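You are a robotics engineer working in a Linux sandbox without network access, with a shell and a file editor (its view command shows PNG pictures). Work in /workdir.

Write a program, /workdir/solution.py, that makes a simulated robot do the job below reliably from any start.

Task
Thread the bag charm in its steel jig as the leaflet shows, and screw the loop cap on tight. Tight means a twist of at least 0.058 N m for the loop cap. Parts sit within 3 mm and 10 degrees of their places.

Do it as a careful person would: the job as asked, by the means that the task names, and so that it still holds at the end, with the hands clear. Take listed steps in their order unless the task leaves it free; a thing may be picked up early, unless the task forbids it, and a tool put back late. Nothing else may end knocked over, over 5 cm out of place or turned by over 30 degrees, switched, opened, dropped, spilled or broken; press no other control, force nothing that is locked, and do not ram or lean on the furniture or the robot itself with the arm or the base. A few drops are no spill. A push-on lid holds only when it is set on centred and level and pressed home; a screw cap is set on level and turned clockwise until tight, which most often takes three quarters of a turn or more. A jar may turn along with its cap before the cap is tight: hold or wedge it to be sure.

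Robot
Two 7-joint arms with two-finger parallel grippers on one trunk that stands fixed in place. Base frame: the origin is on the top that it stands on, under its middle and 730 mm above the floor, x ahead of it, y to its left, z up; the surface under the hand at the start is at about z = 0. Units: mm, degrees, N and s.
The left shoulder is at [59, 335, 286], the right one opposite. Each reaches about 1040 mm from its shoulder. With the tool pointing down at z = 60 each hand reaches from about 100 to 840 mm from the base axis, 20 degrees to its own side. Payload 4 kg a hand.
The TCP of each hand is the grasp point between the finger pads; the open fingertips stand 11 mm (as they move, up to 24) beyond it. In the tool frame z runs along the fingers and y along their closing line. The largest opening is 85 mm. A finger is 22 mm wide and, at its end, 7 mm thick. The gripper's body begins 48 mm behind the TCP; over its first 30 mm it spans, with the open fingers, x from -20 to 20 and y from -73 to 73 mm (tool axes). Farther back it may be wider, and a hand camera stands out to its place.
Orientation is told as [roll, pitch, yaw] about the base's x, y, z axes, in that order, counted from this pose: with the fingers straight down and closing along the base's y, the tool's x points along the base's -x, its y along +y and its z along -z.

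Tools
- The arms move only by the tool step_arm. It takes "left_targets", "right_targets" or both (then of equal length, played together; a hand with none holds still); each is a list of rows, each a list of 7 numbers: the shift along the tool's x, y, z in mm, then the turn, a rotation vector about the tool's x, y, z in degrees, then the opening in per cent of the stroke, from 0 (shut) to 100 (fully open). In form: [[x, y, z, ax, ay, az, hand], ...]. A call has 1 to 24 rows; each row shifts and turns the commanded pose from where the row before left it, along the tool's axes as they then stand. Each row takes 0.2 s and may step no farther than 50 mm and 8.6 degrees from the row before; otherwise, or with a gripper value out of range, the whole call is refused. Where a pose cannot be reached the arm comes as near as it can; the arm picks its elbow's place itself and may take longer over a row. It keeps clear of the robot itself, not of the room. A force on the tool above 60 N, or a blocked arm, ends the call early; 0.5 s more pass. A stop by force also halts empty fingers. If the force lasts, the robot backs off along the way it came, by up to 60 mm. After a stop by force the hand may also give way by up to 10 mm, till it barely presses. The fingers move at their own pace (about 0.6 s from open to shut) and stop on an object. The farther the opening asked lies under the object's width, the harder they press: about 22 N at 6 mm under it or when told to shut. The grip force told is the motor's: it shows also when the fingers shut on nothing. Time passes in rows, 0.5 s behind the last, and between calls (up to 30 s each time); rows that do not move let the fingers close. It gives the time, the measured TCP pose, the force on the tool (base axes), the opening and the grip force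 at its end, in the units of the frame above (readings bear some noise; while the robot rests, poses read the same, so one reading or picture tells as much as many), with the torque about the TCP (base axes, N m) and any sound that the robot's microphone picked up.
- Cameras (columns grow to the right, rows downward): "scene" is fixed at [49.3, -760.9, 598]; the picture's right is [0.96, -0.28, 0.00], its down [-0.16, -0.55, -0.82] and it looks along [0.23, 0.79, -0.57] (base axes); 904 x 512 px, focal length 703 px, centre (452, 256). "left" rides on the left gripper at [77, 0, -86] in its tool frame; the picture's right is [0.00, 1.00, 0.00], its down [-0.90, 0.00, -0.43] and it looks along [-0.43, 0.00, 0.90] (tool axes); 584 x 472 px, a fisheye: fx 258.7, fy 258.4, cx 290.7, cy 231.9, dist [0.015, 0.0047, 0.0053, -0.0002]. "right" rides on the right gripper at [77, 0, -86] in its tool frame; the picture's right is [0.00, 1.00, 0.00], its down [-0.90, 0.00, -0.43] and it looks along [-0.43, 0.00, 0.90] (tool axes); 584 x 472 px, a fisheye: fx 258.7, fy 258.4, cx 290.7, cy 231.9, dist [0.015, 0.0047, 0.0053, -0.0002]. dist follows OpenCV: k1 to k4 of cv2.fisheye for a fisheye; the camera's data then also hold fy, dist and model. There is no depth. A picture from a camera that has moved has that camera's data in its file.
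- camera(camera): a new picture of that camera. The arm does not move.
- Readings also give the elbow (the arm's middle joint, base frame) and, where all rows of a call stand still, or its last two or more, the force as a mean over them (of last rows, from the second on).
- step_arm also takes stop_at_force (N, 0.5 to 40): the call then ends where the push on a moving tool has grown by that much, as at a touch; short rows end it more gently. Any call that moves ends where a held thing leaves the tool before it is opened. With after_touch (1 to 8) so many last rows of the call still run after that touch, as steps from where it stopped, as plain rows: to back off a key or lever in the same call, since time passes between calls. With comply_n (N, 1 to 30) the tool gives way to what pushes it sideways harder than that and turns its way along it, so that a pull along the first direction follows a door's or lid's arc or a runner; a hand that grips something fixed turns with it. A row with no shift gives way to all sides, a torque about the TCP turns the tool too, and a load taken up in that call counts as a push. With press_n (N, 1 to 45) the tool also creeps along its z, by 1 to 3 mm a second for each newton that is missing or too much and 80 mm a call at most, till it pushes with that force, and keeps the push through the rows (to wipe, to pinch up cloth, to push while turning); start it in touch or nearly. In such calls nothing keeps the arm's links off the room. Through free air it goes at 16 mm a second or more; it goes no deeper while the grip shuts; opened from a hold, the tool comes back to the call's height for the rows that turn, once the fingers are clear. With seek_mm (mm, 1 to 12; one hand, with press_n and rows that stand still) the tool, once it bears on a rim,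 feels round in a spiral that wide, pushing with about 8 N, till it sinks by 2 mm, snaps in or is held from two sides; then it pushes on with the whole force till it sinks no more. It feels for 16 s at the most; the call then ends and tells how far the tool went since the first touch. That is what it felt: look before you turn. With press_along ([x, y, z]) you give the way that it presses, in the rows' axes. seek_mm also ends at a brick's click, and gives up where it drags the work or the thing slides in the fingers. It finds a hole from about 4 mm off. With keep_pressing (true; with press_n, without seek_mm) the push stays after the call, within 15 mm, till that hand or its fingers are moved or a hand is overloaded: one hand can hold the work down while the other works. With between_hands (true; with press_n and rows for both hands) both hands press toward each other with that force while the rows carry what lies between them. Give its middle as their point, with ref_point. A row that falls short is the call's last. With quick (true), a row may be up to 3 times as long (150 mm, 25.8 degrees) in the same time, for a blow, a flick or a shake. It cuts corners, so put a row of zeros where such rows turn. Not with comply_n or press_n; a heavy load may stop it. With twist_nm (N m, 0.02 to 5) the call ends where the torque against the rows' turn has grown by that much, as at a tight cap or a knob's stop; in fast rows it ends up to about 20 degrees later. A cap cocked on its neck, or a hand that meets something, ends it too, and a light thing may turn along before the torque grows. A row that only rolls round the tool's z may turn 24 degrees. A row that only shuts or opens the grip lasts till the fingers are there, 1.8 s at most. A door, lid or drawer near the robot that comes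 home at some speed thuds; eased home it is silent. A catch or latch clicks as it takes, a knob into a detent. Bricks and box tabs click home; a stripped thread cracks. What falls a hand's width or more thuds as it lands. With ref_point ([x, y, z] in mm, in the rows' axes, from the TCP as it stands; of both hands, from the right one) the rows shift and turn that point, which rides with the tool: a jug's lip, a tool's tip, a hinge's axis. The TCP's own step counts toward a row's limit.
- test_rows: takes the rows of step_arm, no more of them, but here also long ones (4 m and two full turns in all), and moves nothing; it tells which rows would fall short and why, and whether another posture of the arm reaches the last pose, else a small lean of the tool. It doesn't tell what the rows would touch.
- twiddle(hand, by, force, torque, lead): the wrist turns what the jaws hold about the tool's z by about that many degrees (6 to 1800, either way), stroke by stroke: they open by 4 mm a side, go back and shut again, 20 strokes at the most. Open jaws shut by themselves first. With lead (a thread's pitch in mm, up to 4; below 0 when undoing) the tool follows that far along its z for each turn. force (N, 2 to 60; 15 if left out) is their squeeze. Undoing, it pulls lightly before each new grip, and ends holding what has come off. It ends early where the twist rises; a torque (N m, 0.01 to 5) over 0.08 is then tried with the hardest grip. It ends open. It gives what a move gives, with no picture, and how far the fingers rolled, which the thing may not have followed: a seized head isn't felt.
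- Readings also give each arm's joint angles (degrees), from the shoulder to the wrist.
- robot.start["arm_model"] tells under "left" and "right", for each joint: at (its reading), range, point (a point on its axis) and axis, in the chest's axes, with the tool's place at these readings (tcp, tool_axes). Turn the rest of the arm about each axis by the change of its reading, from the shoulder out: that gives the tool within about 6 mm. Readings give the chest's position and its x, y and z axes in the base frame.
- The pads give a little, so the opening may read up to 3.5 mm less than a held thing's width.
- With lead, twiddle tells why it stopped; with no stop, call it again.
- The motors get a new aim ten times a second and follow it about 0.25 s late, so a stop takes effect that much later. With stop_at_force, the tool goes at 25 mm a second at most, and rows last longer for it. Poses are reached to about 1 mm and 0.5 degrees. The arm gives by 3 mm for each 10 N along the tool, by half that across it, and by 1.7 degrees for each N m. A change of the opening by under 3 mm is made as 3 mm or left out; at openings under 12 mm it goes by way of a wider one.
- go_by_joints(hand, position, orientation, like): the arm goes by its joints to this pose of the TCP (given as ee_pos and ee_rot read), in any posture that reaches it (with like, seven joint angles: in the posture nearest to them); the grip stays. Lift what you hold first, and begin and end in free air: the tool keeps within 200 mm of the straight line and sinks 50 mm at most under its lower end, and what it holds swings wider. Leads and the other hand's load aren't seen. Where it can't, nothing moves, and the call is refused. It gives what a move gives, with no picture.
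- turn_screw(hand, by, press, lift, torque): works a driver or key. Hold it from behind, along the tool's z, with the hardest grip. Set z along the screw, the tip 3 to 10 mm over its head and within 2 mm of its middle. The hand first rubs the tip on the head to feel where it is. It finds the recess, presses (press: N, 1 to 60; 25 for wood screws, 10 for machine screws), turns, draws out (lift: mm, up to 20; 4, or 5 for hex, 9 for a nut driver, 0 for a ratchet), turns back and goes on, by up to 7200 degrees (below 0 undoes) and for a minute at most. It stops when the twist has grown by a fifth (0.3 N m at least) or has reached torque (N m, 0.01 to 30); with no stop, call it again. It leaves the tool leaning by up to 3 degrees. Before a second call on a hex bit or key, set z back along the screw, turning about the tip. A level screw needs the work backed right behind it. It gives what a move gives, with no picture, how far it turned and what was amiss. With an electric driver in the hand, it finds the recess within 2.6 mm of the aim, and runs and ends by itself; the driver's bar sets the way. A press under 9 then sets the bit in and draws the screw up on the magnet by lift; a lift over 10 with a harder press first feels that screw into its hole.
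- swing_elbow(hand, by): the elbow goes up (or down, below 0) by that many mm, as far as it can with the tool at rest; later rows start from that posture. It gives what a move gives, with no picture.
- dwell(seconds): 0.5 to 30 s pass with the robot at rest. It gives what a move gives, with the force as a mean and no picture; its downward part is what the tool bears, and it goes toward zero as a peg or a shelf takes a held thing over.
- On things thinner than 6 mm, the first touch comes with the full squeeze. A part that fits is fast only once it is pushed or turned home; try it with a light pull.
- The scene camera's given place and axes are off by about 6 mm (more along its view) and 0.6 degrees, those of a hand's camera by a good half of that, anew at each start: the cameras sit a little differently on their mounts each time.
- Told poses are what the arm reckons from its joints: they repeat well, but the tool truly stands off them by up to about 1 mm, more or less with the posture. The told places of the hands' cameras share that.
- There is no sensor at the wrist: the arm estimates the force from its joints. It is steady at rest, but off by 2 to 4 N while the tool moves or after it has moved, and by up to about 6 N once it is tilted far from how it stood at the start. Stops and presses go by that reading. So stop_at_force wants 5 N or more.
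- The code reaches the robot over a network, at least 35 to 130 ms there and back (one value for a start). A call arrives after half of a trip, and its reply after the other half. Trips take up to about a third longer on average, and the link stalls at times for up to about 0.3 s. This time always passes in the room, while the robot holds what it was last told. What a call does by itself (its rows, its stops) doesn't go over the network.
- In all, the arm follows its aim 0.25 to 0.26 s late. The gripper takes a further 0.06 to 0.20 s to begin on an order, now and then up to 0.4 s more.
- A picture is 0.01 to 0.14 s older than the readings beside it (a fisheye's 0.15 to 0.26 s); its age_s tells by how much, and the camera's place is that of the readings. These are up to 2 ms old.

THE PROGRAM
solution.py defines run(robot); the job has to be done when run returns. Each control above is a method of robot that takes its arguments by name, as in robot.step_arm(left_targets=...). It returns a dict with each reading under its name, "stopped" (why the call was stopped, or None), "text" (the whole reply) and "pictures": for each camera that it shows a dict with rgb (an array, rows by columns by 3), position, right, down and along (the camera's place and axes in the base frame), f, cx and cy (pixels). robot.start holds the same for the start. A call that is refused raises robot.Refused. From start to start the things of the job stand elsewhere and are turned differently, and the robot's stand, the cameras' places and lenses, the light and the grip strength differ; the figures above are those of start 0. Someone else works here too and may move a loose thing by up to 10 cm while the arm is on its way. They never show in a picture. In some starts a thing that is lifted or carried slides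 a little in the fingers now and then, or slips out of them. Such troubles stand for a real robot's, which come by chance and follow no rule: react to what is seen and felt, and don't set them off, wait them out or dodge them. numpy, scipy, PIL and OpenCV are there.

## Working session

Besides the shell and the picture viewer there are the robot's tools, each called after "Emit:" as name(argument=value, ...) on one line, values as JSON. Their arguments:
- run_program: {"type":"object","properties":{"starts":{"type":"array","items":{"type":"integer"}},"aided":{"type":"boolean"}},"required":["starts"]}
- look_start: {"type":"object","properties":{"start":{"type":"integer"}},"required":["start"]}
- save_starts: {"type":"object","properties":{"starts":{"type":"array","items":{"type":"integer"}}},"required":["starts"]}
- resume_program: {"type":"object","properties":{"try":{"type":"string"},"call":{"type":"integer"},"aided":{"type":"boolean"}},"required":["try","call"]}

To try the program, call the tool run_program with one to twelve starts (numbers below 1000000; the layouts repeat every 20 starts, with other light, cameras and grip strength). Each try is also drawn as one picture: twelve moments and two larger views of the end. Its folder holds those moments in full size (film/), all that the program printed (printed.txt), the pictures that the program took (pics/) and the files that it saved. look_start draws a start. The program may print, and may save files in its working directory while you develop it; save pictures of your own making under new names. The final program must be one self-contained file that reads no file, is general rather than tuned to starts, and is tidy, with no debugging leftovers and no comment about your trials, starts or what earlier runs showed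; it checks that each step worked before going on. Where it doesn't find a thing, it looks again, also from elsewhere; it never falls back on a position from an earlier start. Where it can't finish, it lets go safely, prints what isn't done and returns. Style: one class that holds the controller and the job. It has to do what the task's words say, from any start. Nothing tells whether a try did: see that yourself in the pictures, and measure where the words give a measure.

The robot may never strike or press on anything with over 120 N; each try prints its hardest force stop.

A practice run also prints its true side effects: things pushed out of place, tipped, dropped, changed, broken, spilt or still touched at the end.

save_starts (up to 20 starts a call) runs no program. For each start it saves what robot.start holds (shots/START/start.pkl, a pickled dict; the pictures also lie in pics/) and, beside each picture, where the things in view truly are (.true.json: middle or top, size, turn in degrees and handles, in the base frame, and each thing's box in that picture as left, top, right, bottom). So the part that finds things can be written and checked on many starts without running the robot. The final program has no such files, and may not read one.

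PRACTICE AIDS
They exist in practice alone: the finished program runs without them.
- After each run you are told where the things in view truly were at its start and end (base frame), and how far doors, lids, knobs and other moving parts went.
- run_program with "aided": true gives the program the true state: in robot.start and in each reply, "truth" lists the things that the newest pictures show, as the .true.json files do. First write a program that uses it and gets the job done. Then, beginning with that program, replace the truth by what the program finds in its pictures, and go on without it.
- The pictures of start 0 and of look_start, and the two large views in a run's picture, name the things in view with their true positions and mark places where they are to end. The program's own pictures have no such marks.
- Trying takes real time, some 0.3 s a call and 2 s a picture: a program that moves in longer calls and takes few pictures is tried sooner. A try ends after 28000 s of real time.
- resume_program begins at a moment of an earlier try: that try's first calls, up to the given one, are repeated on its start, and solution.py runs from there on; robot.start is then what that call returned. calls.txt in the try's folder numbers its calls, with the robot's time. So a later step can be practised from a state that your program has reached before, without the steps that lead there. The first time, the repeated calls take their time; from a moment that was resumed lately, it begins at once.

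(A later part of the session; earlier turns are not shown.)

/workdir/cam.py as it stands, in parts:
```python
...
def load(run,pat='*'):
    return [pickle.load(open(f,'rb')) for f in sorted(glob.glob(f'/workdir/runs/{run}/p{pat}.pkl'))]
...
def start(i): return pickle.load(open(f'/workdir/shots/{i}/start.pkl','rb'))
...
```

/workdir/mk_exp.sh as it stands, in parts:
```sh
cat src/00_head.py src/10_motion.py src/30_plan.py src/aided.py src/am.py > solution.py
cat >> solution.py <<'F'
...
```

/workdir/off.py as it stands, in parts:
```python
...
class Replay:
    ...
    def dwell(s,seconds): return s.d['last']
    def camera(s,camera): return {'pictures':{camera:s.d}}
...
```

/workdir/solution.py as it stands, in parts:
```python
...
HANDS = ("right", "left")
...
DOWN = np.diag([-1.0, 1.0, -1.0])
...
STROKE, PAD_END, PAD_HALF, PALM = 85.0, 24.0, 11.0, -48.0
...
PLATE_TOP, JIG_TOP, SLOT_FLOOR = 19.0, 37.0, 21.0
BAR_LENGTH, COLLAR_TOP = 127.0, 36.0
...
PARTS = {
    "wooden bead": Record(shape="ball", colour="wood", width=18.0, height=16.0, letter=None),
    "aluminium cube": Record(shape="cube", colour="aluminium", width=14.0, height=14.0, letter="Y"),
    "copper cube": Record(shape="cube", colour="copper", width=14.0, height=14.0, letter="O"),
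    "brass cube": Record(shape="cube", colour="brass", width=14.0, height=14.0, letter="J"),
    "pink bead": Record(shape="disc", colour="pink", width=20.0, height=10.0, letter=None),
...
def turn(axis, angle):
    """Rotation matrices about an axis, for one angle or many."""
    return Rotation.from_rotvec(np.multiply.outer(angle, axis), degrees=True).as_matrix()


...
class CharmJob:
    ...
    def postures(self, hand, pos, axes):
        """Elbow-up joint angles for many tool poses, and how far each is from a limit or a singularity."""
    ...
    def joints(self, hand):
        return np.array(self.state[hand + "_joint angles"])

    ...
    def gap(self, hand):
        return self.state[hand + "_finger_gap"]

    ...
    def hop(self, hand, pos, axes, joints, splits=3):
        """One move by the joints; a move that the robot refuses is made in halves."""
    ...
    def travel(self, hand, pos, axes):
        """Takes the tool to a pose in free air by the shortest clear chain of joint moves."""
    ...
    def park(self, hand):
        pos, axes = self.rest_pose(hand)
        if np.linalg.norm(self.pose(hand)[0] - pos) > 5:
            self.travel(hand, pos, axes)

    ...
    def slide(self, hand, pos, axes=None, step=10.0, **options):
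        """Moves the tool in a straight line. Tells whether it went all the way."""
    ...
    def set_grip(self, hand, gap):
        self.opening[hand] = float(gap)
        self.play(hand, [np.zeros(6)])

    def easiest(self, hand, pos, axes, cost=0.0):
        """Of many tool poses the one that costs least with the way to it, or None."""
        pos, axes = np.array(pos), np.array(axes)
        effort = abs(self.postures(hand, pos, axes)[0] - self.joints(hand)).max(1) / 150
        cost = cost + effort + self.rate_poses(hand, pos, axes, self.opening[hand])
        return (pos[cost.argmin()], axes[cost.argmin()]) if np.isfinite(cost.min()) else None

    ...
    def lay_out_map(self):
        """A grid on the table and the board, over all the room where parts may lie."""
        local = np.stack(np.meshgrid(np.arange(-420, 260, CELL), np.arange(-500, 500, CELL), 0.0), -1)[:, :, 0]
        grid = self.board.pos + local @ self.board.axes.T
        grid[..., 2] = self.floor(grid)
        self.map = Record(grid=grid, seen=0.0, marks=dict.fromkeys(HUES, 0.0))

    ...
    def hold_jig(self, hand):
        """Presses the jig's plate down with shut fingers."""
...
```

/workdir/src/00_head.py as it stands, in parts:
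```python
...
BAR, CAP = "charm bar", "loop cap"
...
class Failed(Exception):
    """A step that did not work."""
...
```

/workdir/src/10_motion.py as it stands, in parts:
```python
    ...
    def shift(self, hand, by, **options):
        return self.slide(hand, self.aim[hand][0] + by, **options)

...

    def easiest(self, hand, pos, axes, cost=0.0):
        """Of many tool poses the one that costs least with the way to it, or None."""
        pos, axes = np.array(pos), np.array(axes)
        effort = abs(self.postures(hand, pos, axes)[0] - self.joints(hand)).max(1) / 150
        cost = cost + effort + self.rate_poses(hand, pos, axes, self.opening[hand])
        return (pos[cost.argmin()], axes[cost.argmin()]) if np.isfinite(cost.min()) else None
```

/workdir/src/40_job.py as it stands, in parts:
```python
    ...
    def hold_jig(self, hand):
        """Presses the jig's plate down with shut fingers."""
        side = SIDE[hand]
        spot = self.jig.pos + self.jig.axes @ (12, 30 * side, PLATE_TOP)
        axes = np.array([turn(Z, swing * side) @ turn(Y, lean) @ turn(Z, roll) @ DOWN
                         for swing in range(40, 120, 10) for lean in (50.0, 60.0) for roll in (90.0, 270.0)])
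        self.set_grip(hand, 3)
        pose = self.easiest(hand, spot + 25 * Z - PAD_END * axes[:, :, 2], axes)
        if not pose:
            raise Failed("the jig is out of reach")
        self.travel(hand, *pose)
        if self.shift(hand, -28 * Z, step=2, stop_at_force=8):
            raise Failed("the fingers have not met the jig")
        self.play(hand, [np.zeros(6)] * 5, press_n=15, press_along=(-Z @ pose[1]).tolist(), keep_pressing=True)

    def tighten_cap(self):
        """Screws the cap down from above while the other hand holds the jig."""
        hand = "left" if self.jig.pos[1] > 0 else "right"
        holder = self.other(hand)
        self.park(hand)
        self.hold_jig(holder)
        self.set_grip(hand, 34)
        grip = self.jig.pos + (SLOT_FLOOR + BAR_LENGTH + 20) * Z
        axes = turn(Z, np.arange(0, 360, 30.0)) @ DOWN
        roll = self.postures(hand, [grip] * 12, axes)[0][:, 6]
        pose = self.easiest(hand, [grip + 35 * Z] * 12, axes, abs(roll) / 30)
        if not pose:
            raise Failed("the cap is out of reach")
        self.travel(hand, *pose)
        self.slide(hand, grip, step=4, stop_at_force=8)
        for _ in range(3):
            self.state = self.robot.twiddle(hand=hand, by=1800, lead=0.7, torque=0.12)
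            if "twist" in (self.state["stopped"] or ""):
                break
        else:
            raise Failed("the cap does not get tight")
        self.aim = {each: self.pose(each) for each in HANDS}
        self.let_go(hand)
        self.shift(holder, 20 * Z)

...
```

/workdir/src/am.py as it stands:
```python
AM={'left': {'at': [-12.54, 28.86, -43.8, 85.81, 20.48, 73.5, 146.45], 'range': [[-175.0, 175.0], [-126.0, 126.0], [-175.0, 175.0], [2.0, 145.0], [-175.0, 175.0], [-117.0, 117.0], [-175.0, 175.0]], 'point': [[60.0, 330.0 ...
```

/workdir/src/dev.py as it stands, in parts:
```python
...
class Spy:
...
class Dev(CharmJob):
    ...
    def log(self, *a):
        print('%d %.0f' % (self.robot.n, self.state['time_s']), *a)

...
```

```bash
cd /workdir && cat > sh.py <<'E'
import sys,re
for l in sys.stdin:
    l=re.sub(r'\[ +','[',l); l=re.sub(' +',' ',l); l=l.replace('array(','').replace('. ',' ').replace('.]',']').replace(' ]',']')
    print(l.rstrip()[:int(sys.argv[1]) if sys.argv[1:] else 200])
E
python3 sh.py 330 < runs/014_start0/log.txt; grep -A40 "== brass" runs/014_start1/log.txt | python3 sh.py | head -14
```

```text
31 102 survey board [355.5 -8.7 0] jig [335.5 -8.8 0] 1.34 [[355.2, -8.1]), [355.8, -9.3])]
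46 125 bar tip [0.7 -0.2] m 1.27 jig [335.8 -8.7] -0.1 1.46 [428 116 72] T yaw -90 tilt 0
52 138 pecks [0.2 -0.2 -9.7]
57 144 bar tip [-0.2 -0.9] m 1.50 jig [335.8 -8.7] -0.1 1.46 [336 -9 84] T yaw -90 tilt 0
57 144 == wooden bead
68 165 fit wooden bead [62, 65, 68] [361.3 -301.8 7.9] m 1.69 tilt 0 yaw -152 err [0.3 0.2 -0.1] T yaw -68 tilt 0
68 165 shows locate True col 0.83
68 165 plan 0.1 right seat [1 0 19.1] z [-0.1 -0.1 -1] gap 34.0 0.7s
72 172 shows pick True col 0.81 [361 -302 7.9] m 1.79 tilt 0 yaw -152 err [-0 -0 -0.1] T yaw -68 tilt 0
83 185 bar tip [0.4 0.1] m 1.28 jig [335.5 -8.8] 0.4 1.58 [336 -9 84] T yaw -90 tilt 0
83 185 held [1 -0 18.6] -> [0.2 -0 18.5] turn [10.9 5.4 -1.2] m 2.04 true [-0.3 65.7 18.9] T yaw -27 tilt 9
86 192 pecks [-0.3 0.1 -10.3]
93 203 shows seated True col 0.94 [335.7 -8.7 65] m 1.52 tilt 0 yaw 1 err [-0.3 0.3 -0] T yaw -36 tilt 0
93 203 == aluminium cube
107 229 fit aluminium cube [99, 103, 107] [227.1 44.1 7.4] m 1.54 tilt 0 yaw 74 err [0.1 0.1 0.4] T yaw -106 tilt 0
107 229 fit pink bead [99, 103, 107] [227 44 8.8] m 1.11 tilt 1 yaw 83 err [-186 34 -5.2] T yaw -158 tilt 0
107 229 shows locate True col 0.69
107 229 plan 0.5 left seat [-1.5 0 19.5] z [-0.1 0 -1] gap 30.0 0.1s
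112 250 shows pick True col 0.66 [227 44 7.4] m 1.43 tilt 0 yaw 74 err [-0 0 0.4] T yaw -106 tilt 0
123 263 bar tip [-0 -0.3] m 1.24 jig [336.6 -9.4] 0.2 1.62 [337 -9 84] T yaw -90 tilt 0
123 263 held [-1.7 0 18.8] -> [-1.6 -0 18.8] turn [0 0.3 -0] m 1.79 true [-1.4 65.7 19] T yaw -90 tilt 0
125 268 pecks [-0.3 0.1 -9]
130 276 shows seated True col 0.97 [336.9 -9.7 80] m 1.22 tilt 0 yaw 2 err [-0.1 0.3 0] T yaw -89 tilt 0
130 276 == copper cube
140 298 fit copper cube [134, 137, 140] [183.8 19.4 7.1] m 2.06 tilt 0 yaw -119 err [-0.2 -0.6 0.1] T yaw -119 tilt 0
140 298 shows locate True col 0.64
140 298 plan 0.1 left seat [1.7 0 19.8] z [0.1 0.1 -1] gap 30.0 0.2s
144 312 shows pick True col 0.74 [183.6 19.7 7.1] m 2.10 tilt 0 yaw -119 err [-0.4 -0.3 0.1] T yaw -119 tilt 0
156 328 bar tip [0.5 -0.1] m 1.13 jig [336.3 -9.3] 0.2 1.56 [337 -9 84] T yaw -90 tilt 0
156 328 held [2.3 0 19.3] -> [1.6 -0 19.2] turn [-0 -1.7 -0] m 2.34 true [1.6 64.3 20.3] T yaw 0 tilt 0
158 334 pecks [-0.1 -0.3 -9.1]
163 342 shows seated True col 0.81 [335.8 -9.6 94] m 1.18 tilt 0 yaw 1 err [-1.2 -0.6 0] T yaw 1 tilt 0
163 342 == brass cube
177 376 fit brass cube [168, 173, 177] [293.5 63.1 16.4] m 1.09 tilt 90 yaw 0 err [125.5 217.1 9.4] T yaw -13 tilt 0
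177 376 fit loop cap [168, 173, 177] [291 64.9 17.1] m 2.30 tilt 90 yaw 35 err [0.4 -0.1 1.1] T yaw 34 tilt 90
188 405 fit brass cube [182, 185, 188] [167.8 -153 7.2] m 1.87 tilt 0 yaw -14 err [-0.2 1 0.2] T yaw -13 tilt 0
188 405 fit loop cap [182, 185, 188] [167.2 -152.7 6.9] m 1.38 tilt 175 yaw -119 err [-123.4 -217.7 -9.1] T yaw 34 tilt 90
188 405 shows locate True col 0.82
188 405 plan 1.2 right seat [3.5 0 20.5] z [-0.1 -0.3 -1] gap 30.0 0.2s
192 412 shows pick True col 0.64 [167.9 -153.2 7.2] m 2.17 tilt 0 yaw -14 err [-0.1 0.8 0.2] T yaw -13 tilt 0
204 427 bar tip [1.1 0.2] m 1.04 jig [336.1 -8.7] 0.0 1.42 [337 -9 84] T yaw -90 tilt 0
204 427 held [3.1 0 20.1] -> [3 0 19.9] turn [-0 3.5 -0] m 2.09 true [2.6 65.7 21.1] T yaw 0 tilt 0
206 432 pecks [0.1 0.4 -9.8]
211 438 shows seated True col 0.77 [336.5 -7.7 108] m 1.80 tilt 0 yaw 0 err [-0.5 1.3 -0] T yaw 0 tilt 0
211 438 == pink bead
225 468 fit pink bead [216, 221, 225] [413 9.9 14.7] m 2.05 tilt 0 yaw -103 err [0 -0.1 0.7] T yaw -158 tilt 0
225 468 shows locate True col 0.80
225 468 plan 0.1 left seat [3 0 21.1] z [-0.1 0.1 -1] gap 36.0 0.8s
229 477 shows pick True col 0.58 [412.9 9.9 14.7] m 1.82 tilt 0 yaw -102 err [-0.1 -0.1 0.7] T yaw -158 tilt 0
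241 494 bar tip [0.5 -0.2] m 1.29 jig [336.5 -8.9] 0.1 1.57 [337 -9 84] T yaw -90 tilt 0
241 494 held [2.7 0 20.4] -> [2.6 0 20.3] turn [-0 0.6 -0] m 2.14 true [2.8 65 20.3] T yaw 115 tilt 0
243 499 pecks [-0.1 -0.1 -9.1]
248 505 shows seated True col 0.66 [336.8 -9.8 120] m 1.40 tilt 0 yaw 2 err [-0.2 -0.8 -0] T yaw 116 tilt 0
248 505 == teal bead
259 531 fit teal bead [253, 256, 259] [201.4 -84.4 7.6] m 2.39 tilt 0 yaw -155 err [-0.6 0.6 -0.4] T yaw -151 tilt 0
259 531 shows locate True col 0.84
259 531 plan 0.2 right seat [1.3 0 19.3] z [-0.1 -0.1 -1] gap 33.0 0.8s
263 538 shows pick True col 0.90 [201.4 -84.6 7.6] m 2.21 tilt 0 yaw -155 err [-0.6 0.4 -0.4] T yaw -151 tilt 0
275 552 bar tip [1.6 -0.3] m 1.32 jig [335.6 -8.8] -0.0 1.44 [337 -9 84] T yaw -90 tilt 0
275 552 held [1.5 -0 19.6] -> [1 -0 19.6] turn [3.3 2.7 0.2] m 2.39 true [2.5 66.8 19.9] T yaw 168 tilt 0
277 557 pecks [-0.1 -0.2 -9.6]
282 562 shows seated True col 0.71 [336.6 -7.2 132.5] m 1.45 tilt 0 yaw -1 err [-0.4 1.8 0.5] T yaw 168 tilt 0
282 562 == loop cap
296 600 fit loop cap [287, 292, 296] [291.3 65.1 17.1] m 2.25 tilt 89 yaw 33 err [0.6 0.2 1.1] T yaw 34 tilt 90
296 600 fit brass cube [287, 292, 296] [291.4 64 20] m 1.17 tilt 60 yaw -43 err [-45.6 73 -88] T yaw 0 tilt 0
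296 600 shows locate True col 0.87
296 600 plan 14.3 left seat [0.8 0 18.9] z [0.1 -0.1 -1] gap 30.0 0.2s
297 605 plan 12.2 right seat [2.7 0 19.7] z [0.1 -0.2 -1] gap 30.0 0.2s
302 612 shows pick True col 0.74 [291 66 17.1] m 1.83 tilt 89 yaw 33 err [0.4 1.1 1.1] T yaw 34 tilt 90
 STOP 307 go_by_joints stopped (right hand): the held thing left the tool; the commanded pose is now the measured one
 HEARD 307 thud
loop cap: the right arm was stopped on its way (stopped (right hand): the held thing left the tool; the commanded pose is now the measured one)
384 812 fit loop cap [378, 381, 384] [138.9 -60 7.2] m 1.73 tilt 90 yaw -67 err [10.4 5.4 0.2] T yaw 114 tilt 90
384 812 fit brass cube [378, 381, 384] [137 -59.3 6] m 0.91 tilt 90 yaw 109 err [-200 -50.3 -102] T yaw 0 tilt 0
384 812 shows locate True col 0.91
384 812 plan 12.3 right seat [3.4 0 20.4] z [-0.2 -0.1 -1] gap 30.0 0.2s
385 818 plan 12.2 left seat [-1.6 0 19.7] z [-0.1 -0 -1] gap 30.0 0.2s
389 826 shows pick True col 0.77 [139 -60.2 7.2] m 1.86 tilt 90 yaw -66 err [10.5 5.3 0.2] T yaw 114 tilt 90
400 851 SETDOWN ([325., 224., 7]), 'T yaw 0 tilt 90') [0 0.1 -1]
423 906 fit loop cap [417, 420, 423] [325.3 211.6 7.7] m 1.89 tilt 90 yaw 1 err [0.3 -12.4 0.7] T yaw 0 tilt 90
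423 906 fit brass cube [417, 420, 423] [325.8 211.5 7.8] m 0.92 tilt 57 yaw -161 err [-11.2 220.5 -100.2] T yaw 0 tilt 0
423 906 shows locate True col 0.81
423 906 plan 7.3 left seat [5.4 0 20.4] z [0 -0.5 -0.9] gap 30.0 0.3s
424 912 plan 7.2 left seat [5.4 0 20.4] z [0 -0.5 -0.9] gap 30.0 0.3s
428 919 shows pick True col 0.74 [325.1 211.5 7.7] m 1.96 tilt 90 yaw 1 err [0.1 -12.5 0.7] T yaw 0 tilt 90
441 941 bar tip [2.5 -0.3] m 1.25 jig [335.6 -8.8] -0.0 1.44 [337 -9 84] T yaw -90 tilt 0
441 941 held [5.4 0 19.9] -> [5.8 -0 20] turn [0 -0.9 0] m 2.21 true [5.8 65.4 19.6] T yaw 127 tilt 1
443 946 pecks [-0.2 -0.1 -5.9]
448 950 shows seated True col 0.81 [337.9 -8.9 150.1] m 1.89 tilt 0 yaw 131 err [-0.1 0.1 0.1] T yaw 126 tilt 1
448 950 == tighten ([338., -9., 150]), 'T yaw 126 tilt 1')
 twiddle 457 ['fingers rolled: 950.0', 'strokes: 6'] [95.3, 42.0, 75.5, 105.9, -44.6, 68.2, -175.3]
 STOP 458 twiddle the twist at the wrist rose to the torque asked for
 twiddle 458 ['fingers rolled: 540.0', 'strokes: 7', 'stopped: the twist at the wrist rose to the torque asked for'] [72.2, 26.0, 32.1, 105.2, -16.8, 53.0, -65.9]
461 1109 tight ([336., -12., 147]), 'T yaw 105 tilt 0')
The charm is threaded and its cap is tight.
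463 1118 END cpu 42
160 354 == brass cube
172 373 fit brass cube [164, 168, 172] [295.6 71.7 15] m 1.15 tilt 90 yaw -62 err [203.6 98.7 8] T yaw 78 tilt 0
172 373 fit loop cap [164, 168, 172] [296.7 71.5 17.5] m 2.31 tilt 89 yaw -68 err [-0.9 0.3 1.5] T yaw -68 tilt 90
188 416 fit brass cube [178, 183, 188] [91.9 -27.1 7.2] m 1.42 tilt 0 yaw -12 err [-0.1 -0.1 0.2] T yaw 78 tilt 0
188 416 fit loop cap [178, 183, 188] [91.2 -27.7 9.5] m 1.12 tilt 162 yaw 153 err [-206.4 -99 -6.5] T yaw -68 tilt 90
188 416 shows locate True col 0.28
188 416 plan 3.5 right seat [-5.8 0 20.8] z [-0.5 0.1 -0.9] gap 30.0 0.1s
190 425 plan 2.7 left seat [-5.8 0 20.8] z [-0.5 0.1 -0.9] gap 30.0 0.1s
195 437 shows pick False col 0.08 [91.6 -26.9 7.2] m 1.86 tilt 0 yaw -12 err [-0.4 0.1 0.2] T yaw 78 tilt 0
brass cube: it no longer lies where it was seen
210 462 fit brass cube [202, 206, 210] [297 72.1 15.4] m 1.22 tilt 15 yaw 118 err [205 99.1 8.4] T yaw 78 tilt 0
210 462 fit loop cap [202, 206, 210] [296.7 71.6 17.6] m 2.31 tilt 90 yaw -67 err [-0.9 0.3 1.6] T yaw -68 tilt 90
235 515 fit brass cube [227, 231, 235] [91.8 -27.5 6.4] m 2.05 tilt 0 yaw -14 err [-0.2 -0.5 -0.6] T yaw 78 tilt 0
235 515 fit loop cap [227, 231, 235] [92.9 -26.8 7.8] m 1.48 tilt 167 yaw -50 err [-204.6 -98.1 -8.2] T yaw -68 tilt 90
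```

```bash
cd /workdir && cat > mk_exp.py <<'E'
import sys,glob,pickle,base64
run,call=sys.argv[1],int(sys.argv[2])
fs=[f for f in sorted(glob.glob(f'runs/{run}/p[0-9]*.pkl')) if int(f.split('/p')[-1][:4])<=call]
d=pickle.load(open(fs[-1],'rb'))['job']
src=''.join(open(f).read() for f in sorted(glob.glob('src/[0-4]*.py')))+open('src/dev.py').read()+'\n'+open('src/am.py').read()
src+=f'''
STATE={base64.b64encode(pickle.dumps(d))!r}
def run(robot):
    import base64
    np.set_printoptions(precision=1, suppress=True, linewidth=250)
    with open('log.txt','w',buffering=1) as f, contextlib.redirect_stdout(f):
        robot.start=dict(robot.dwell(seconds=0.5)); robot.start['arm_model']=AM
        j=Dev(Spy(robot)); j.robot.n={call}+1
        for k,x in pickle.loads(base64.b64decode(STATE)).items():
            if k not in ('aim','opening'): setattr(j,k,Record(**x) if k in ('board','jig','bar','leaflet') and x else x)
        j.opening={{h:(0.0 if j.state[h+'_grasp_force']>8 else min(j.gap(h),STROKE)) for h in HANDS}}
        j.lay_out_map()
        try: exp(j,j.robot)
        except Exception: traceback.print_exc(file=f)
def show(j,tag,h=None):
    T=j.robot.T
    j.log(tag,*[(n[:4],T[n]['centre'],T[n]['yaw'],T[n]['tilt']) for n in ('beading jig','charm bar','loop cap') if n in j.robot.fresh],*((j.pose(h)[0],j.state[h+'_ft_force'],j.state[h+'_ft_torque'][2],j.joints(h).round()) if h else ()))
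'''+sys.stdin.read()
open('solution.py','w').write(src)
E
python3 mk_exp.py 014_start0 448 <<'E'
def exp(j,robot):
    j.threaded=list(PARTS)
    hand,holder='right','left'
    j.park(hand)
    orig=j.play
    def play(h,*a,**k):
        orig(h,*a,**k); robot.camera(camera='scene'); show(j,'play',h)
    j.play=play
    j.hold_jig(holder)
    for i in range(3): j.state=robot.dwell(seconds=10); robot.camera(camera='scene'); show(j,'dwell',holder)
    j.set_grip(hand, 34)
    grip = j.jig.pos + (SLOT_FLOOR + BAR_LENGTH + 20) * Z
    axes = turn(Z, np.arange(0, 360, 30.0)) @ DOWN
    roll = j.postures(hand, [grip] * 12, axes)[0][:, 6]; print(roll)
    pose = j.easiest(hand, [grip + 35 * Z] * 12, axes, abs(roll) / 30)
    j.travel(hand, *pose); j.slide(hand, grip, step=4, stop_at_force=8); show(j,'h',holder)
    for i in range(19):
        j.state=robot.twiddle(hand=hand, by=90, lead=0.7, torque=0.12); st=j.state['stopped']; robot.camera(camera='left'); show(j,'tw',hand); print('    holder',j.pose(holder)[0],j.state[holder+'_ft_force'],j.gap(hand))
        if st: break
        j.hop(hand,grip,pose[1],j.postures(hand,grip,pose[1])[0][0])
E
```

```text
(no output)
```

Emit:
resume_program(try="014_start0", call=448, aided=true)

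```text
start 0: the program ran to its end; ended at 1244 s after 77 calls; force stops 0; side effects: charm jig is still touched; picture: runs/015_start0/film.png
truly, at the start (base frame, mm): charm bar middle [428.0, 116.0, 72.0], turned -90.0 degrees; wooden bead middle [361.0, -302.0, 8.0], turned -68.0 degrees; aluminium cube middle [227.0, 44.0, 7.0], turned -106.0 degrees; copper cube middle [184.0, 20.0, 7.0], turned -119.0 degrees; brass cube middle [168.0, -154.0, 7.0], turned -13.0 degrees; pink bead middle [413.0, 10.0, 14.0], turned -158.0 degrees; teal bead middle [202.0, -85.0, 8.0], turned -151.0 degrees; loop cap middle [294.0, 60.0, 16.0], turned 34.0 degrees; leaflet middle [618.0, -32.0, 133.0], turned -91.0 degrees; white bead middle [356.0, -164.0, 14.0], turned -90.0 degrees; blue cloth middle [451.0, -468.0, 16.0], its own corners [[498.0, -569.0, 5.0], [446.0, -472.0, 1.0], [360.0, -358.0, 1.0], [518.0, -488.0, 1.0]], 26% lying open; black work board middle [356.0, -9.0, 12.0], turned -90.0 degrees; beading jig middle [336.0, -9.0, 23.0], turned -90.0 degrees; purple bead middle [294.0, -104.0, 17.0], turned -90.0 degrees
truly, at the end (base frame, mm): charm bar middle [336.0, -14.0, 84.0], turned -92.0 degrees; wooden bead middle [335.0, -13.0, 65.0], turned -39.0 degrees; aluminium cube middle [336.0, -14.0, 80.0], turned -91.0 degrees; copper cube middle [336.0, -13.0, 94.0], turned -1.0 degrees; brass cube middle [336.0, -13.0, 108.0], turned -3.0 degrees; pink bead middle [336.0, -13.0, 120.0], turned 111.0 degrees; teal bead middle [336.0, -13.0, 132.0], turned 165.0 degrees; loop cap middle [336.0, -14.0, 153.0], turned 106.0 degrees; beading jig middle [336.0, -14.0, 23.0], turned -90.0 degrees; black work board middle [355.0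, -13.0, 12.0], turned -90.0 degrees; purple bead middle [293.0, -108.0, 17.0], turned -90.0 degrees; white bead middle [355.0, -168.0, 14.0], turned -90.0 degrees; leaflet middle [618.0, -32.0, 133.0], turned -91.0 degrees
```

```bash
cd /workdir && python3 sh.py 230 < runs/015_start0/log.txt | sed 's/\.0//g; s/, /,/g' | grep -v "twiddle [0-9]" | awk 'NR<22 || NR>40'
```

```text
451 953 play ('bead',[337,-9,23],-90,0) ('char',[336,-9,84],-90,0) ('loop',[336,-9,156],126,0) [343.2 10 189.9] [2.3,0.1,1.5] -0.25 [8 36 -3 117 -64 67 151]
455 961 play ('bead',[337,-9,23],-90,0) ('char',[337,-9,84],-90,0) ('loop',[337,-9,156],126,0) [351.5 42.2 39.6] [-0.7,2.3,0.8] 08 [3 58 -1 125 -86 59 94]
457 962 play ('bead',[337,-9,23],-90,0) ('char',[337,-10,84],-90,0) ('loop',[337,-10,156],126,0) [351.9 44.3 35] [-1.5,9.4,13.6] -05 [3 59 -1 125 -86 59 95]
459 973 dwell ('bead',[337,-10,23],-90,0) ('char',[337,-10,84],-90,0) ('loop',[337,-10,156],126,0) [351.9 44 34.7] [-1.4,8.2,14.4] -03 [3 59 -1 125 -86 59 95]
461 984 dwell ('bead',[337,-10,23],-90,0) ('char',[337,-10,84],-90,0) ('loop',[337,-10,156],126,0) [352.1 43.6 34.3] [-1.9,8.1,14.2] 03 [3 59 -1 125 -86 59 95]
463 994 dwell ('bead',[337,-10,23],-90,0) ('char',[337,-11,84],-90,0) ('loop',[337,-11,156],126,0) [352.1 43.3 34.2] [-1.7,7.1,14] 06 [3 59 -1 125 -86 59 95]
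465 996 play ('bead',[337,-10,23],-90,0) ('char',[337,-11,84],-90,0) ('loop',[337,-11,156],126,0) [390 -325.6 509.9] [1.5,0.1,-0.5] -05 [9 -3 8 73 0 100 -1]
[130.6 160.6 -169.4 -139.4 -109.4 -79.4 -49.4 -19.4 10.6 40.6 70.6 100.6]
468 1001 play ('bead',[337,-11,23],-90,0) ('char',[337,-11,84],-90,0) ('loop',[337,-11,156],126,0) [335.5 -8.8 167.9] [0.9,-1.1,1.9] 07 [48 24 -2 103 1 52 10]
468 1001 h ('bead',[337,-11,23],-90,0) ('char',[337,-11,84],-90,0) ('loop',[337,-11,156],126,0) [352.1 43.1 34.2] [-1.4,6.4,13.4] 0.11 [3 59 -1 125 -86 59 95]
470 1009 tw ('bead',[337,-11,23],-90,0) ('char',[335,-11,84],-91,1) ('loop',[334,-11,155],36,1) [335.2 -9.1 167.8] [0.6,-0.7,-0.9] -01 [59 24 14 104 -7 53 -72]
 holder [352.2 43.1 34.2] [-1.4,6.2,13.5] 22.4
473 1021 tw ('bead',[337,-11,23],-90,0) ('char',[335,-11,84],-91,1) ('loop',[333,-11,155],-54,1) [335.5 -9.3 168] [0.9,-1.5,0.8] -07 [59 24 13 104 -7 53 -72]
 holder [352.2 42.8 34.1] [-0.6,4.7,16] 22.4
476 1034 tw ('bead',[336,-11,23],-90,0) ('char',[335,-12,84],-91,2) ('loop',[333,-11,155],-143,2) [335.4 -8.8 167.9] [0.4,-0.9,-0.8] -02 [59 24 13 104 -7 53 -73]
 holder [351.9 42.3 34.3] [-0.2,3.4,15] 22.4
479 1046 tw ('bead',[336,-12,23],-90,0) ('char',[335,-12,84],-91,2) ('loop',[332,-12,155],127,2) [335.5 -9.2 168.1] [1.3,-1.9,-0.1] 0.12 [58 24 13 104 -7 53 -73]
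 holder [351.9 42.1 34.3] [-0.7,3.5,15.4] 22.4
482 1058 tw ('bead',[336,-12,23],-90,0) ('char',[334,-12,84],-91,2) ('loop',[332,-12,155],37,2) [335.4 -9.2 168.1] [0.3,-0.7,-0.1] -04 [59 24 13 104 -7 53 -73]
 holder [351.8 41.9 34.3] [-1,2.7,15.3] 22.4
485 1071 tw ('bead',[336,-12,23],-90,0) ('char',[334,-12,84],-90,2) ('loop',[331,-12,154],-53,2) [335 -9.1 168] [0.6,-0.8,1.1] -04 [58 24 13 103 -6 53 -74]
515 1196 tw ('bead',[336,-13,23],-90,0) ('char',[334,-13,84],-90,2) ('loop',[331,-13,153],129,2) [335 -9.4 168.2] [1,-0.8,0.3] 01 [59 24 13 104 -7 53 -72]
 holder [351.4 40.6 33.9] [-0.8,0.7,14.8] 22.9
518 1210 tw ('bead',[336,-13,23],-90,0) ('char',[336,-14,84],-92,0) ('loop',[336,-14,153],110,0) [335.7 -9.6 168.3] [0.3,-0.5,1] -02 [57 24 10 104 -5 53 -74]
 holder [351.3 40.6 33.8] [-0.7,0.3,14.8] 22.4
521 1225 tw ('bead',[336,-13,23],-90,0) ('char',[336,-14,84],-92,0) ('loop',[336,-14,153],107,0) [334.8 -8.9 168.2] [0.9,-0.2,0] -05 [57 24 10 104 -5 53 -74]
 holder [351.3 40.5 33.8] [-0.5,0,14.4] 22.4
524 1239 tw ('bead',[336,-14,23],-90,0) ('char',[336,-14,84],-92,0) ('loop',[336,-14,153],106,0) [335.5 -9.3 168] [0.2,-0.8,1] -04 [56 24 10 104 -5 52 -74]
 holder [351.2 40.5 33.8] [-0.7,0.5,14.7] 22.4
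```

```bash
cd /workdir && grep "twiddle [0-9]" runs/015_start0/log.txt | tail -4 | cut -c1-150; python3 - <<'E'
s=open('src/40_job.py').read()
a=s.index("        self.travel(hand, *pose)\n        if self.shift(hand, -28"); b=s.index("    def tighten_cap")
s=s[:a]+'''        self.travel(hand, *pose)
        self.shift(hand, -8 * Z, step=2)
        free = self.feel(hand)[:3]
        self.shift(hand, -20 * Z, step=1, stop_at_force=6)
        for _ in range(8):
            excess = self.feel(hand)[:3] - free - 15 * Z
            if np.linalg.norm(excess * (1, 1, 0.5)) < 1.5:
                break
            self.shift(hand, 0.3 * excess, step=1)
        if excess[2] < -8:
            raise Failed("the fingers have not met the jig")

'''+s[b:]
open('src/40_job.py','w').write(s)
s=open('src/10_motion.py').read()
s=s.replace('''    def easiest(''','''    def feel(self, hand):
        """The mean force and torque on a tool at rest."""
        self.state = self.robot.dwell(seconds=1.5)
        return np.array([*self.state[hand + "_ft_force"], *self.state[hand + "_ft_torque"]])

    def easiest(''')
open('src/10_motion.py','w').write(s)
E
python3 mk_exp.py 014_start0 448 <<'E'
def exp(j,robot):
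    np.set_printoptions(precision=2)
    j.threaded=list(PARTS)
    hand,holder='right','left'
    j.park(hand)
    orig=j.feel
    def feel(h):
        r=orig(h); print('feel',r,j.pose(h)[0],j.aim[h][0]); return r
    j.feel=feel
    j.hold_jig(holder); j.feel=orig
    j.set_grip(hand, 34)
    grip = j.jig.pos + (SLOT_FLOOR + BAR_LENGTH + 20) * Z
    A = turn(Z, 270.0) @ DOWN
    j.travel(hand, grip+35*Z,A); j.slide(hand, grip, step=4, stop_at_force=8); show(j,'h',holder)
    j.set_grip(hand,0); j.slide(hand,grip,turn(Z,60.)@A); j.set_grip(hand,30); show(j,'ccw',hand)
    for i in range(19):
        j.hop(hand,grip,A,j.postures(hand,grip,A)[0][0])
        j.state=robot.twiddle(hand=hand, by=135, lead=0.7, torque=0.07); st=j.state['stopped']; robot.camera(camera='left'); show(j,'tw',hand)
        if st: break
    j.hop(hand,grip,A,j.postures(hand,grip,A)[0][0])
    j.set_grip(hand,0)
    for k in range(9):
        j.slide(hand,grip,turn(Z,-8.*k)@A); t=[j.feel(hand)[5] for _ in range(3)]; robot.camera(camera='left'); show(j,'turn %d %s'%(8*k,np.array(t)),holder)
    j.set_grip(hand,30); print([j.feel(hand)[5] for _ in range(3)]); show(j,'open',holder)
E
```

```text
   twiddle 514 ['fingers rolled: 90.0', 'strokes: 2'] [58.7, 24.4, 13.2, 103.7, -6.8, 52.7, -72.4]
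   twiddle 517 ['fingers rolled: 90.0', 'strokes: 2'] [56.6, 24.3, 10.1, 103.5, -5.0, 52.6, -74.1]
   twiddle 520 ['fingers rolled: 90.0', 'strokes: 2'] [56.8, 24.3, 10.3, 103.5, -5.1, 52.7, -74.4]
   twiddle 523 ['fingers rolled: 90.0', 'strokes: 2'] [56.3, 24.3, 9.9, 103.5, -5.0, 52.5, -74.1]
```

Emit:
resume_program(try="014_start0", call=448, aided=true)

```text
start 0: the program ran to its end; ended at 1248 s after 110 calls; force stops 0; side effects: charm jig is still touched; charm board is still touched; picture: runs/016_start0/film.png
truly, at the start (base frame, mm): charm bar middle [428.0, 116.0, 72.0], turned -90.0 degrees; wooden bead middle [361.0, -302.0, 8.0], turned -68.0 degrees; aluminium cube middle [227.0, 44.0, 7.0], turned -106.0 degrees; copper cube middle [184.0, 20.0, 7.0], turned -119.0 degrees; brass cube middle [168.0, -154.0, 7.0], turned -13.0 degrees; pink bead middle [413.0, 10.0, 14.0], turned -158.0 degrees; teal bead middle [202.0, -85.0, 8.0], turned -151.0 degrees; loop cap middle [294.0, 60.0, 16.0], turned 34.0 degrees; leaflet middle [618.0, -32.0, 133.0], turned -91.0 degrees; white bead middle [356.0, -164.0, 14.0], turned -90.0 degrees; blue cloth middle [451.0, -468.0, 16.0], its own corners [[498.0, -569.0, 5.0], [446.0, -472.0, 1.0], [360.0, -358.0, 1.0], [518.0, -488.0, 1.0]], 26% lying open; black work board middle [356.0, -9.0, 12.0], turned -90.0 degrees; beading jig middle [336.0, -9.0, 23.0], turned -90.0 degrees; purple bead middle [294.0, -104.0, 17.0], turned -90.0 degrees
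truly, at the end (base frame, mm): charm bar middle [338.0, -9.0, 84.0], turned -92.0 degrees; wooden bead middle [337.0, -9.0, 65.0], turned -39.0 degrees; aluminium cube middle [338.0, -9.0, 80.0], turned -91.0 degrees; copper cube middle [338.0, -9.0, 94.0], turned -1.0 degrees; brass cube middle [338.0, -9.0, 108.0], turned -2.0 degrees; pink bead middle [338.0, -9.0, 120.0], turned 112.0 degrees; teal bead middle [338.0, -9.0, 132.0], turned 167.0 degrees; loop cap middle [338.0, -9.0, 153.0], turned 107.0 degrees; beading jig middle [338.0, -9.0, 23.0], turned -90.0 degrees; black work board middle [357.0, -9.0, 12.0], turned -90.0 degrees; purple bead middle [295.0, -103.0, 17.0], turned -90.0 degrees; white bead middle [357.0, -164.0, 14.0], turned -90.0 degrees; leaflet middle [618.0, -32.0, 133.0], turned -91.0 degrees
```

```bash
cd /workdir && sed 's/\.0\b//g; s/, /,/g' runs/016_start0/log.txt | python3 sh.py 230 | awk '!/twiddle [0-9]/ || /stopped/'
```

```text
feel [-1.3 0.2 0.9 0.24 -0.25 -0.01] [351.1 41.4 48.1] [351.2 41.62 48]
feel [-0.1 3.4 1.1 -0.37 -0.08 -0.11] [351.1 42.6 38.4] [351.2 41.62 38.3]
feel [-0.8 5 5.1 -0.1 -0.25 -0.03] [351.4 44.1 35.5] [351.56 42.58 33.86]
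feel [-1.1 4.4 12 -0.13 -0.25 -0.04] [351.3 44.2 34.6] [351.3 44.2 34.6]
feel [-0.2 2.6 14.1 -0.14 -0.17 -0.1] [351.4 44.4 34.2] [351.36 45.46 33.43]
feel [0.6 1.6 14.2 -0.18 -0.13 -0.23] [351.5 44.4 34.2] [351.69 46.18 32.89]
feel [0.7 1.6 14 -0.2 -0.12 -0.25] [351.5 44.4 34.1] [352.26 46.6 32.38]
feel [-1.1 0.9 15.8 -0.19 -0.13 -0.28] [352 44.6 34] [351.9 44.6 34]
471 992 h ('bead',[337,-9,23],-90,0) ('char',[338,-10,84],-90,1) ('loop',[339,-10,156],126,1) [352.1 44.6 34] [-1.4,1.2,15.9] -0.2 [2 60 -1 124 -85 60 95]
474 997 ccw ('bead',[337,-9,23],-90,0) ('char',[337,-9,84],-88,0) ('loop',[337,-9,156],131,0) [335.7 -8.5 167.6] [0.5,-0.9,0.8] -0.06 [37 26 -17 103 9 53 92]
477 1009 tw ('bead',[337,-9,23],-90,0) ('char',[337,-9,84],-92,0) ('loop',[337,-9,155],-4,0) [336.7 -9.7 167.1] [-0.6,-0.7,-0.1] -0.05 [63 25 20 104 -10 53 -84]
480 1025 tw ('bead',[337,-9,23],-90,0) ('char',[337,-10,84],-92,0) ('loop',[337,-10,155],-139,0) [335.8 -9.3 168.2] [-0.1,-0.9,-0.5] 0.02 [63 25 19 104 -10 53 -84]
483 1040 tw ('bead',[337,-9,23],-90,0) ('char',[337,-9,84],-92,0) ('loop',[337,-9,155],87,0) [335.3 -9.7 168] [0.8,-1.6,0.8] -0.03 [64 25 20 104 -10 53 -84]
486 1056 tw ('bead',[337,-9,23],-90,0) ('char',[337,-9,84],-92,0) ('loop',[337,-9,155],-48,0) [335.9 -8.9 167.9] [0,-0.6,-0.4] 0.01 [64 25 20 104 -10 53 -84]
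489 1071 tw ('bead',[337,-9,23],-90,0) ('char',[337,-9,84],-92,0) ('loop',[337,-9,154],178,0) [336.1 -9.4 167.8] [0.4,-0.2,1.1] -0.02 [64 25 20 104 -11 53 -84]
492 1087 tw ('bead',[337,-9,23],-90,0) ('char',[337,-9,84],-92,0) ('loop',[337,-9,154],44,0) [335 -9.3 167.3] [1.3,-0.6,-0.7] -0.11 [64 25 20 104 -10 53 -84]
495 1102 tw ('bead',[337,-9,23],-90,0) ('char',[337,-9,84],-92,0) ('loop',[337,-9,154],-91,0) [336.1 -8.1 167.9] [0.9,-0.4,-0.2] -0.04 [64 25 20 104 -10 53 -84]
498 1117 tw ('bead',[337,-9,23],-90,0) ('char',[337,-9,84],-92,0) ('loop',[337,-9,153],134,0) [335.8 -9.9 168.3] [0.6,0.1,-0.8] 0.03 [63 25 19 104 -10 53 -84]
501 1133 tw ('bead',[337,-9,23],-90,0) ('char',[337,-9,84],-92,0) ('loop',[337,-9,153],0,0) [336 -9 168] [0.9,0.1,0.8] -0.06 [64 25 20 104 -11 53 -84]
504 1148 tw ('bead',[337,-9,23],-90,0) ('char',[336,-9,84],-91,1) ('loop',[335,-9,153],-134,1) [334.4 -9.5 167.9] [1.1,0,-0.1] -0.06 [63 25 19 104 -10 53 -84]
 STOP 506 twiddle the twist at the wrist rose to the torque asked for
 twiddle 506 ['fingers rolled: 98','strokes: 3','stopped: the twist at the wrist rose to the torque asked for'] [54.6,24.2,7.4,103.6,-3.7,52.1,-9.1]
507 1171 tw ('bead',[338,-9,23],-90,0) ('char',[338,-9,84],-89,0) ('loop',[337,-9,153],119,0) [335.8 -8.7 167.9] [-0.1,-0.5,-0.1] 0.05 [55 24 7 104 -4 52 -9]
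514 1182 turn 0 [0.07 0.04 0.07] ('bead',[338,-9,23],-90,0) ('char',[337,-9,84],-89,1) ('loop',[336,-9,153],119,1) [353.2 45 34] [1.1,0.5,15.5] -0.2 [2 60 -1 124 -85 60 95]
519 1190 turn 8 [0.03 0.03 0.01] ('bead',[338,-9,23],-90,0) ('char',[337,-9,84],-92,1) ('loop',[336,-9,153],116,1) [353.2 45.1 34] [1.2,0.6,15.4] -0.22 [2 60 -1 124 -85 60 95]
524 1197 turn 16 [0.01 0 0] ('bead',[338,-9,23],-90,0) ('char',[337,-9,84],-92,1) ('loop',[336,-9,153],115,1) [353.2 45.1 34] [1.4,0.3,15.3] -0.22 [2 60 -1 124 -85 60 95]
529 1204 turn 24 [0.1 0.11 0.1] ('bead',[338,-9,23],-90,0) ('char',[337,-9,84],-92,1) ('loop',[336,-9,153],115,1) [353.2 45.1 34] [1.4,0.5,15.3] -0.32 [2 60 -1 124 -85 60 95]
534 1211 turn 32 [0.03 -0.02 0] ('bead',[338,-9,23],-90,0) ('char',[337,-9,84],-92,0) ('loop',[337,-9,153],111,0) [353.2 45.1 34] [0.7,1,15.4] -0.13 [2 60 -1 124 -85 60 95]
539 1219 turn 40 [0.01 -0.02 -0.02] ('bead',[338,-9,23],-90,0) ('char',[337,-9,84],-92,0) ('loop',[336,-9,153],109,1) [353.2 45.1 34] [1,0.7,15.5] -0.17 [2 60 -1 124 -85 60 95]
544 1226 turn 48 [0.08 0.09 0.06] ('bead',[338,-9,23],-90,0) ('char',[337,-9,84],-92,0) ('loop',[337,-9,153],107,0) [353.3 45.1 34] [1.8,1,15.7] -0.46 [2 60 -1 124 -85 60 95]
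549 1233 turn 56 [0.08 0.07 0.07] ('bead',[338,-9,23],-90,0) ('char',[338,-9,84],-92,0) ('loop',[338,-9,153],107,0) [353.3 45.1 34] [0.9,1.5,15.8] -0.37 [2 60 -1 124 -85 60 95]
554 1240 turn 64 [-0.03 -0.01 0] ('bead',[338,-9,23],-90,0) ('char',[337,-9,84],-92,0) ('loop',[337,-9,153],107,0) [353.3 45.1 34] [1.2,1.6,15.8] -0.43 [2 60 -1 124 -85 60 95]
[np.float64(-0.05),np.float64(-0.04),np.float64(-0.04)]
558 1248 open ('bead',[338,-9,23],-90,0) ('char',[338,-9,84],-92,0) ('loop',[338,-9,153],107,0) [353.3 45.1 34] [1.2,0.5,15.5] -0.18 [2 60 -1 124 -85 60 95]
```

```bash
cd /workdir && cp runs/014_start0/p0448*.pkl runs/016_start0/ && tail -2 runs/016_start0/calls.txt | cut -c1-100 && python3 mk_exp.py 016_start0 558 <<'E'
def exp(j,robot):
    np.set_printoptions(precision=2)
    j.threaded=list(PARTS)
    hand,holder='right','left'
    grip = j.jig.pos + (SLOT_FLOOR + BAR_LENGTH + 31.5) * Z + 1.5*X
    A = turn(Z, 287.0) @ DOWN
    j.hop(hand,grip,A,j.postures(hand,grip,A)[0][0])
    print(j.feel(hand)); show(j,'free',holder)
    j.set_grip(hand,0)
    for k in range(13):
        j.slide(hand,grip,turn(Z,-6.*k)@A); t0=[j.state[h+'_ft_torque'][2] for h in (hand,holder)]; t=j.feel(hand)[5]; robot.camera(camera='left'); T=robot.T
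        print(6*k,'hand yaw %.1f'%j.state['right_ee_rot'][2],t0,t,j.state[holder+'_ft_torque'][2],j.state[holder+'_ft_force'],'gap',j.gap(hand),j.state[hand+'_grasp_force'],[T[n]['yaw'] for n in (CAP,BAR,'beading jig','teal bead')],T[CAP]['foot_top_z'],T['teal bead']['foot_top_z'])
    j.set_grip(hand,30); print(j.feel(hand)); show(j,'open',holder)
E
```

```text
557 1245.9 s dwell
558 1247.9 s dwell
```

Emit:
resume_program(try="016_start0", call=558, aided=true)

```text
start 0: the program ran to its end; ended at 1300 s after 45 calls; force stops 0; side effects: charm jig is still touched; charm board is still touched; picture: runs/017_start0/film.png
truly, at the start (base frame, mm): charm bar middle [428.0, 116.0, 72.0], turned -90.0 degrees; wooden bead middle [361.0, -302.0, 8.0], turned -68.0 degrees; aluminium cube middle [227.0, 44.0, 7.0], turned -106.0 degrees; copper cube middle [184.0, 20.0, 7.0], turned -119.0 degrees; brass cube middle [168.0, -154.0, 7.0], turned -13.0 degrees; pink bead middle [413.0, 10.0, 14.0], turned -158.0 degrees; teal bead middle [202.0, -85.0, 8.0], turned -151.0 degrees; loop cap middle [294.0, 60.0, 16.0], turned 34.0 degrees; leaflet middle [618.0, -32.0, 133.0], turned -91.0 degrees; white bead middle [356.0, -164.0, 14.0], turned -90.0 degrees; blue cloth middle [451.0, -468.0, 16.0], its own corners [[498.0, -569.0, 5.0], [446.0, -472.0, 1.0], [360.0, -358.0, 1.0], [518.0, -488.0, 1.0]], 26% lying open; black work board middle [356.0, -9.0, 12.0], turned -90.0 degrees; beading jig middle [336.0, -9.0, 23.0], turned -90.0 degrees; purple bead middle [294.0, -104.0, 17.0], turned -90.0 degrees
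truly, at the end (base frame, mm): charm bar middle [338.0, -9.0, 84.0], turned -92.0 degrees; wooden bead middle [337.0, -9.0, 65.0], turned -39.0 degrees; aluminium cube middle [338.0, -9.0, 80.0], turned -91.0 degrees; copper cube middle [338.0, -9.0, 94.0], turned -1.0 degrees; brass cube middle [338.0, -9.0, 108.0], turned -3.0 degrees; pink bead middle [338.0, -9.0, 120.0], turned 111.0 degrees; teal bead middle [338.0, -9.0, 132.0], turned 166.0 degrees; loop cap middle [338.0, -9.0, 153.0], turned 60.0 degrees; beading jig middle [338.0, -9.0, 23.0], turned -90.0 degrees; black work board middle [357.0, -8.0, 12.0], turned -90.0 degrees; purple bead middle [295.0, -103.0, 17.0], turned -90.0 degrees; white bead middle [357.0, -163.0, 14.0], turned -90.0 degrees; leaflet middle [618.0, -32.0, 133.0], turned -91.0 degrees
```

```bash
cd /workdir && sed 's/\.0\b//g; s/, /,/g' runs/017_start0/log.txt | python3 sh.py 230
```

```text
[1 0.1 -0.5 0.06 0.13 -0.13]
561 1256 free ('bead',[338,-9,23],-90,0) ('char',[338,-9,84],-92,0) ('loop',[338,-9,153],107,0) [353.3 44.9 33.6] [1.3,0.6,15.6] -0.2 [2 60 -1 124 -85 60 95]
0 hand yaw -73.2 [-0.13,-0.47] -0.15 -0.2 [1.2,0.7,15.5] gap 3.9 18.8 [107,-92,-90,167] [140,166] [125,140]
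6 hand yaw -78.7 [-0.01,-0.2] -0.08 -0.42 [1,1.6,15.8] gap 3.9 18.6 [103,-92,-90,167] [140,166] [125,140]
12 hand yaw -84.8 [-0.01,-0.45] -0.03 -0.21 [1.3,0.6,15.5] gap 3.9 19.3 [97,-92,-90,167] [140,166] [125,140]
18 hand yaw -90.9 [0.01,-0.17] -0.04 -0.41 [1,1.6,15.8] gap 4.4 18.5 [91,-92,-90,167] [140,166] [125,140]
24 hand yaw -96.9 [0.08,-0.33] 0.03 -0.46 [1.9,1,15.7] gap 4.4 18.7 [85,-92,-90,166] [140,166] [125,140]
30 hand yaw -102.8 [0.13,-0.44] 0.07 -0.17 [1.1,0.7,15.5] gap 4.4 18.5 [80,-92,-90,166] [140,166] [125,140]
36 hand yaw -108.6 [0.08,-0.16] 0.08 -0.39 [1,1.6,16.3] gap 4.7 19.2 [76,-92,-90,166] [140,166] [125,140]
42 hand yaw -114.5 [0.11,-0.35] 0.09 -0.46 [1.3,1.2,15.6] gap 4.7 19.1 [72,-92,-90,166] [140,166] [125,140]
48 hand yaw -120.6 [0.08,-0.43] 0.04 -0.19 [1.4,0.7,15.5] gap 5.7 20.7 [68,-92,-90,166] [140,166] [125,140]
54 hand yaw -126.8 [0.13,-0.15] 0.09 -0.39 [0.8,1.4,15.9] gap 6 20.6 [66,-92,-90,166] [140,166] [125,140]
60 hand yaw -132.8 [0.16,-0.44] 0.09 -0.16 [1.2,1.1,15.6] gap 6.8 21.1 [63,-92,-90,166] [140,166] [125,140]
66 hand yaw -138.7 [0.22,-0.25] 0.16 -0.17 [0.7,1.2,15.6] gap 7.3 22.2 [61,-92,-90,166] [140,166] [125,140]
72 hand yaw -144.5 [0.21,-0.35] 0.16 -0.48 [1.7,1.1,15.6] gap 8.1 21.7 [60,-92,-90,166] [140,166] [125,140]
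[1 -0.2 -0.2 0.14 0.21 0]
603 1300 open ('bead',[338,-9,23],-90,0) ('char',[338,-9,84],-92,0) ('loop',[338,-9,153],60,0) [353.4 45 33.6] [2,0.8,15.7] -0.49 [2 60 -1 124 -85 60 95]
```

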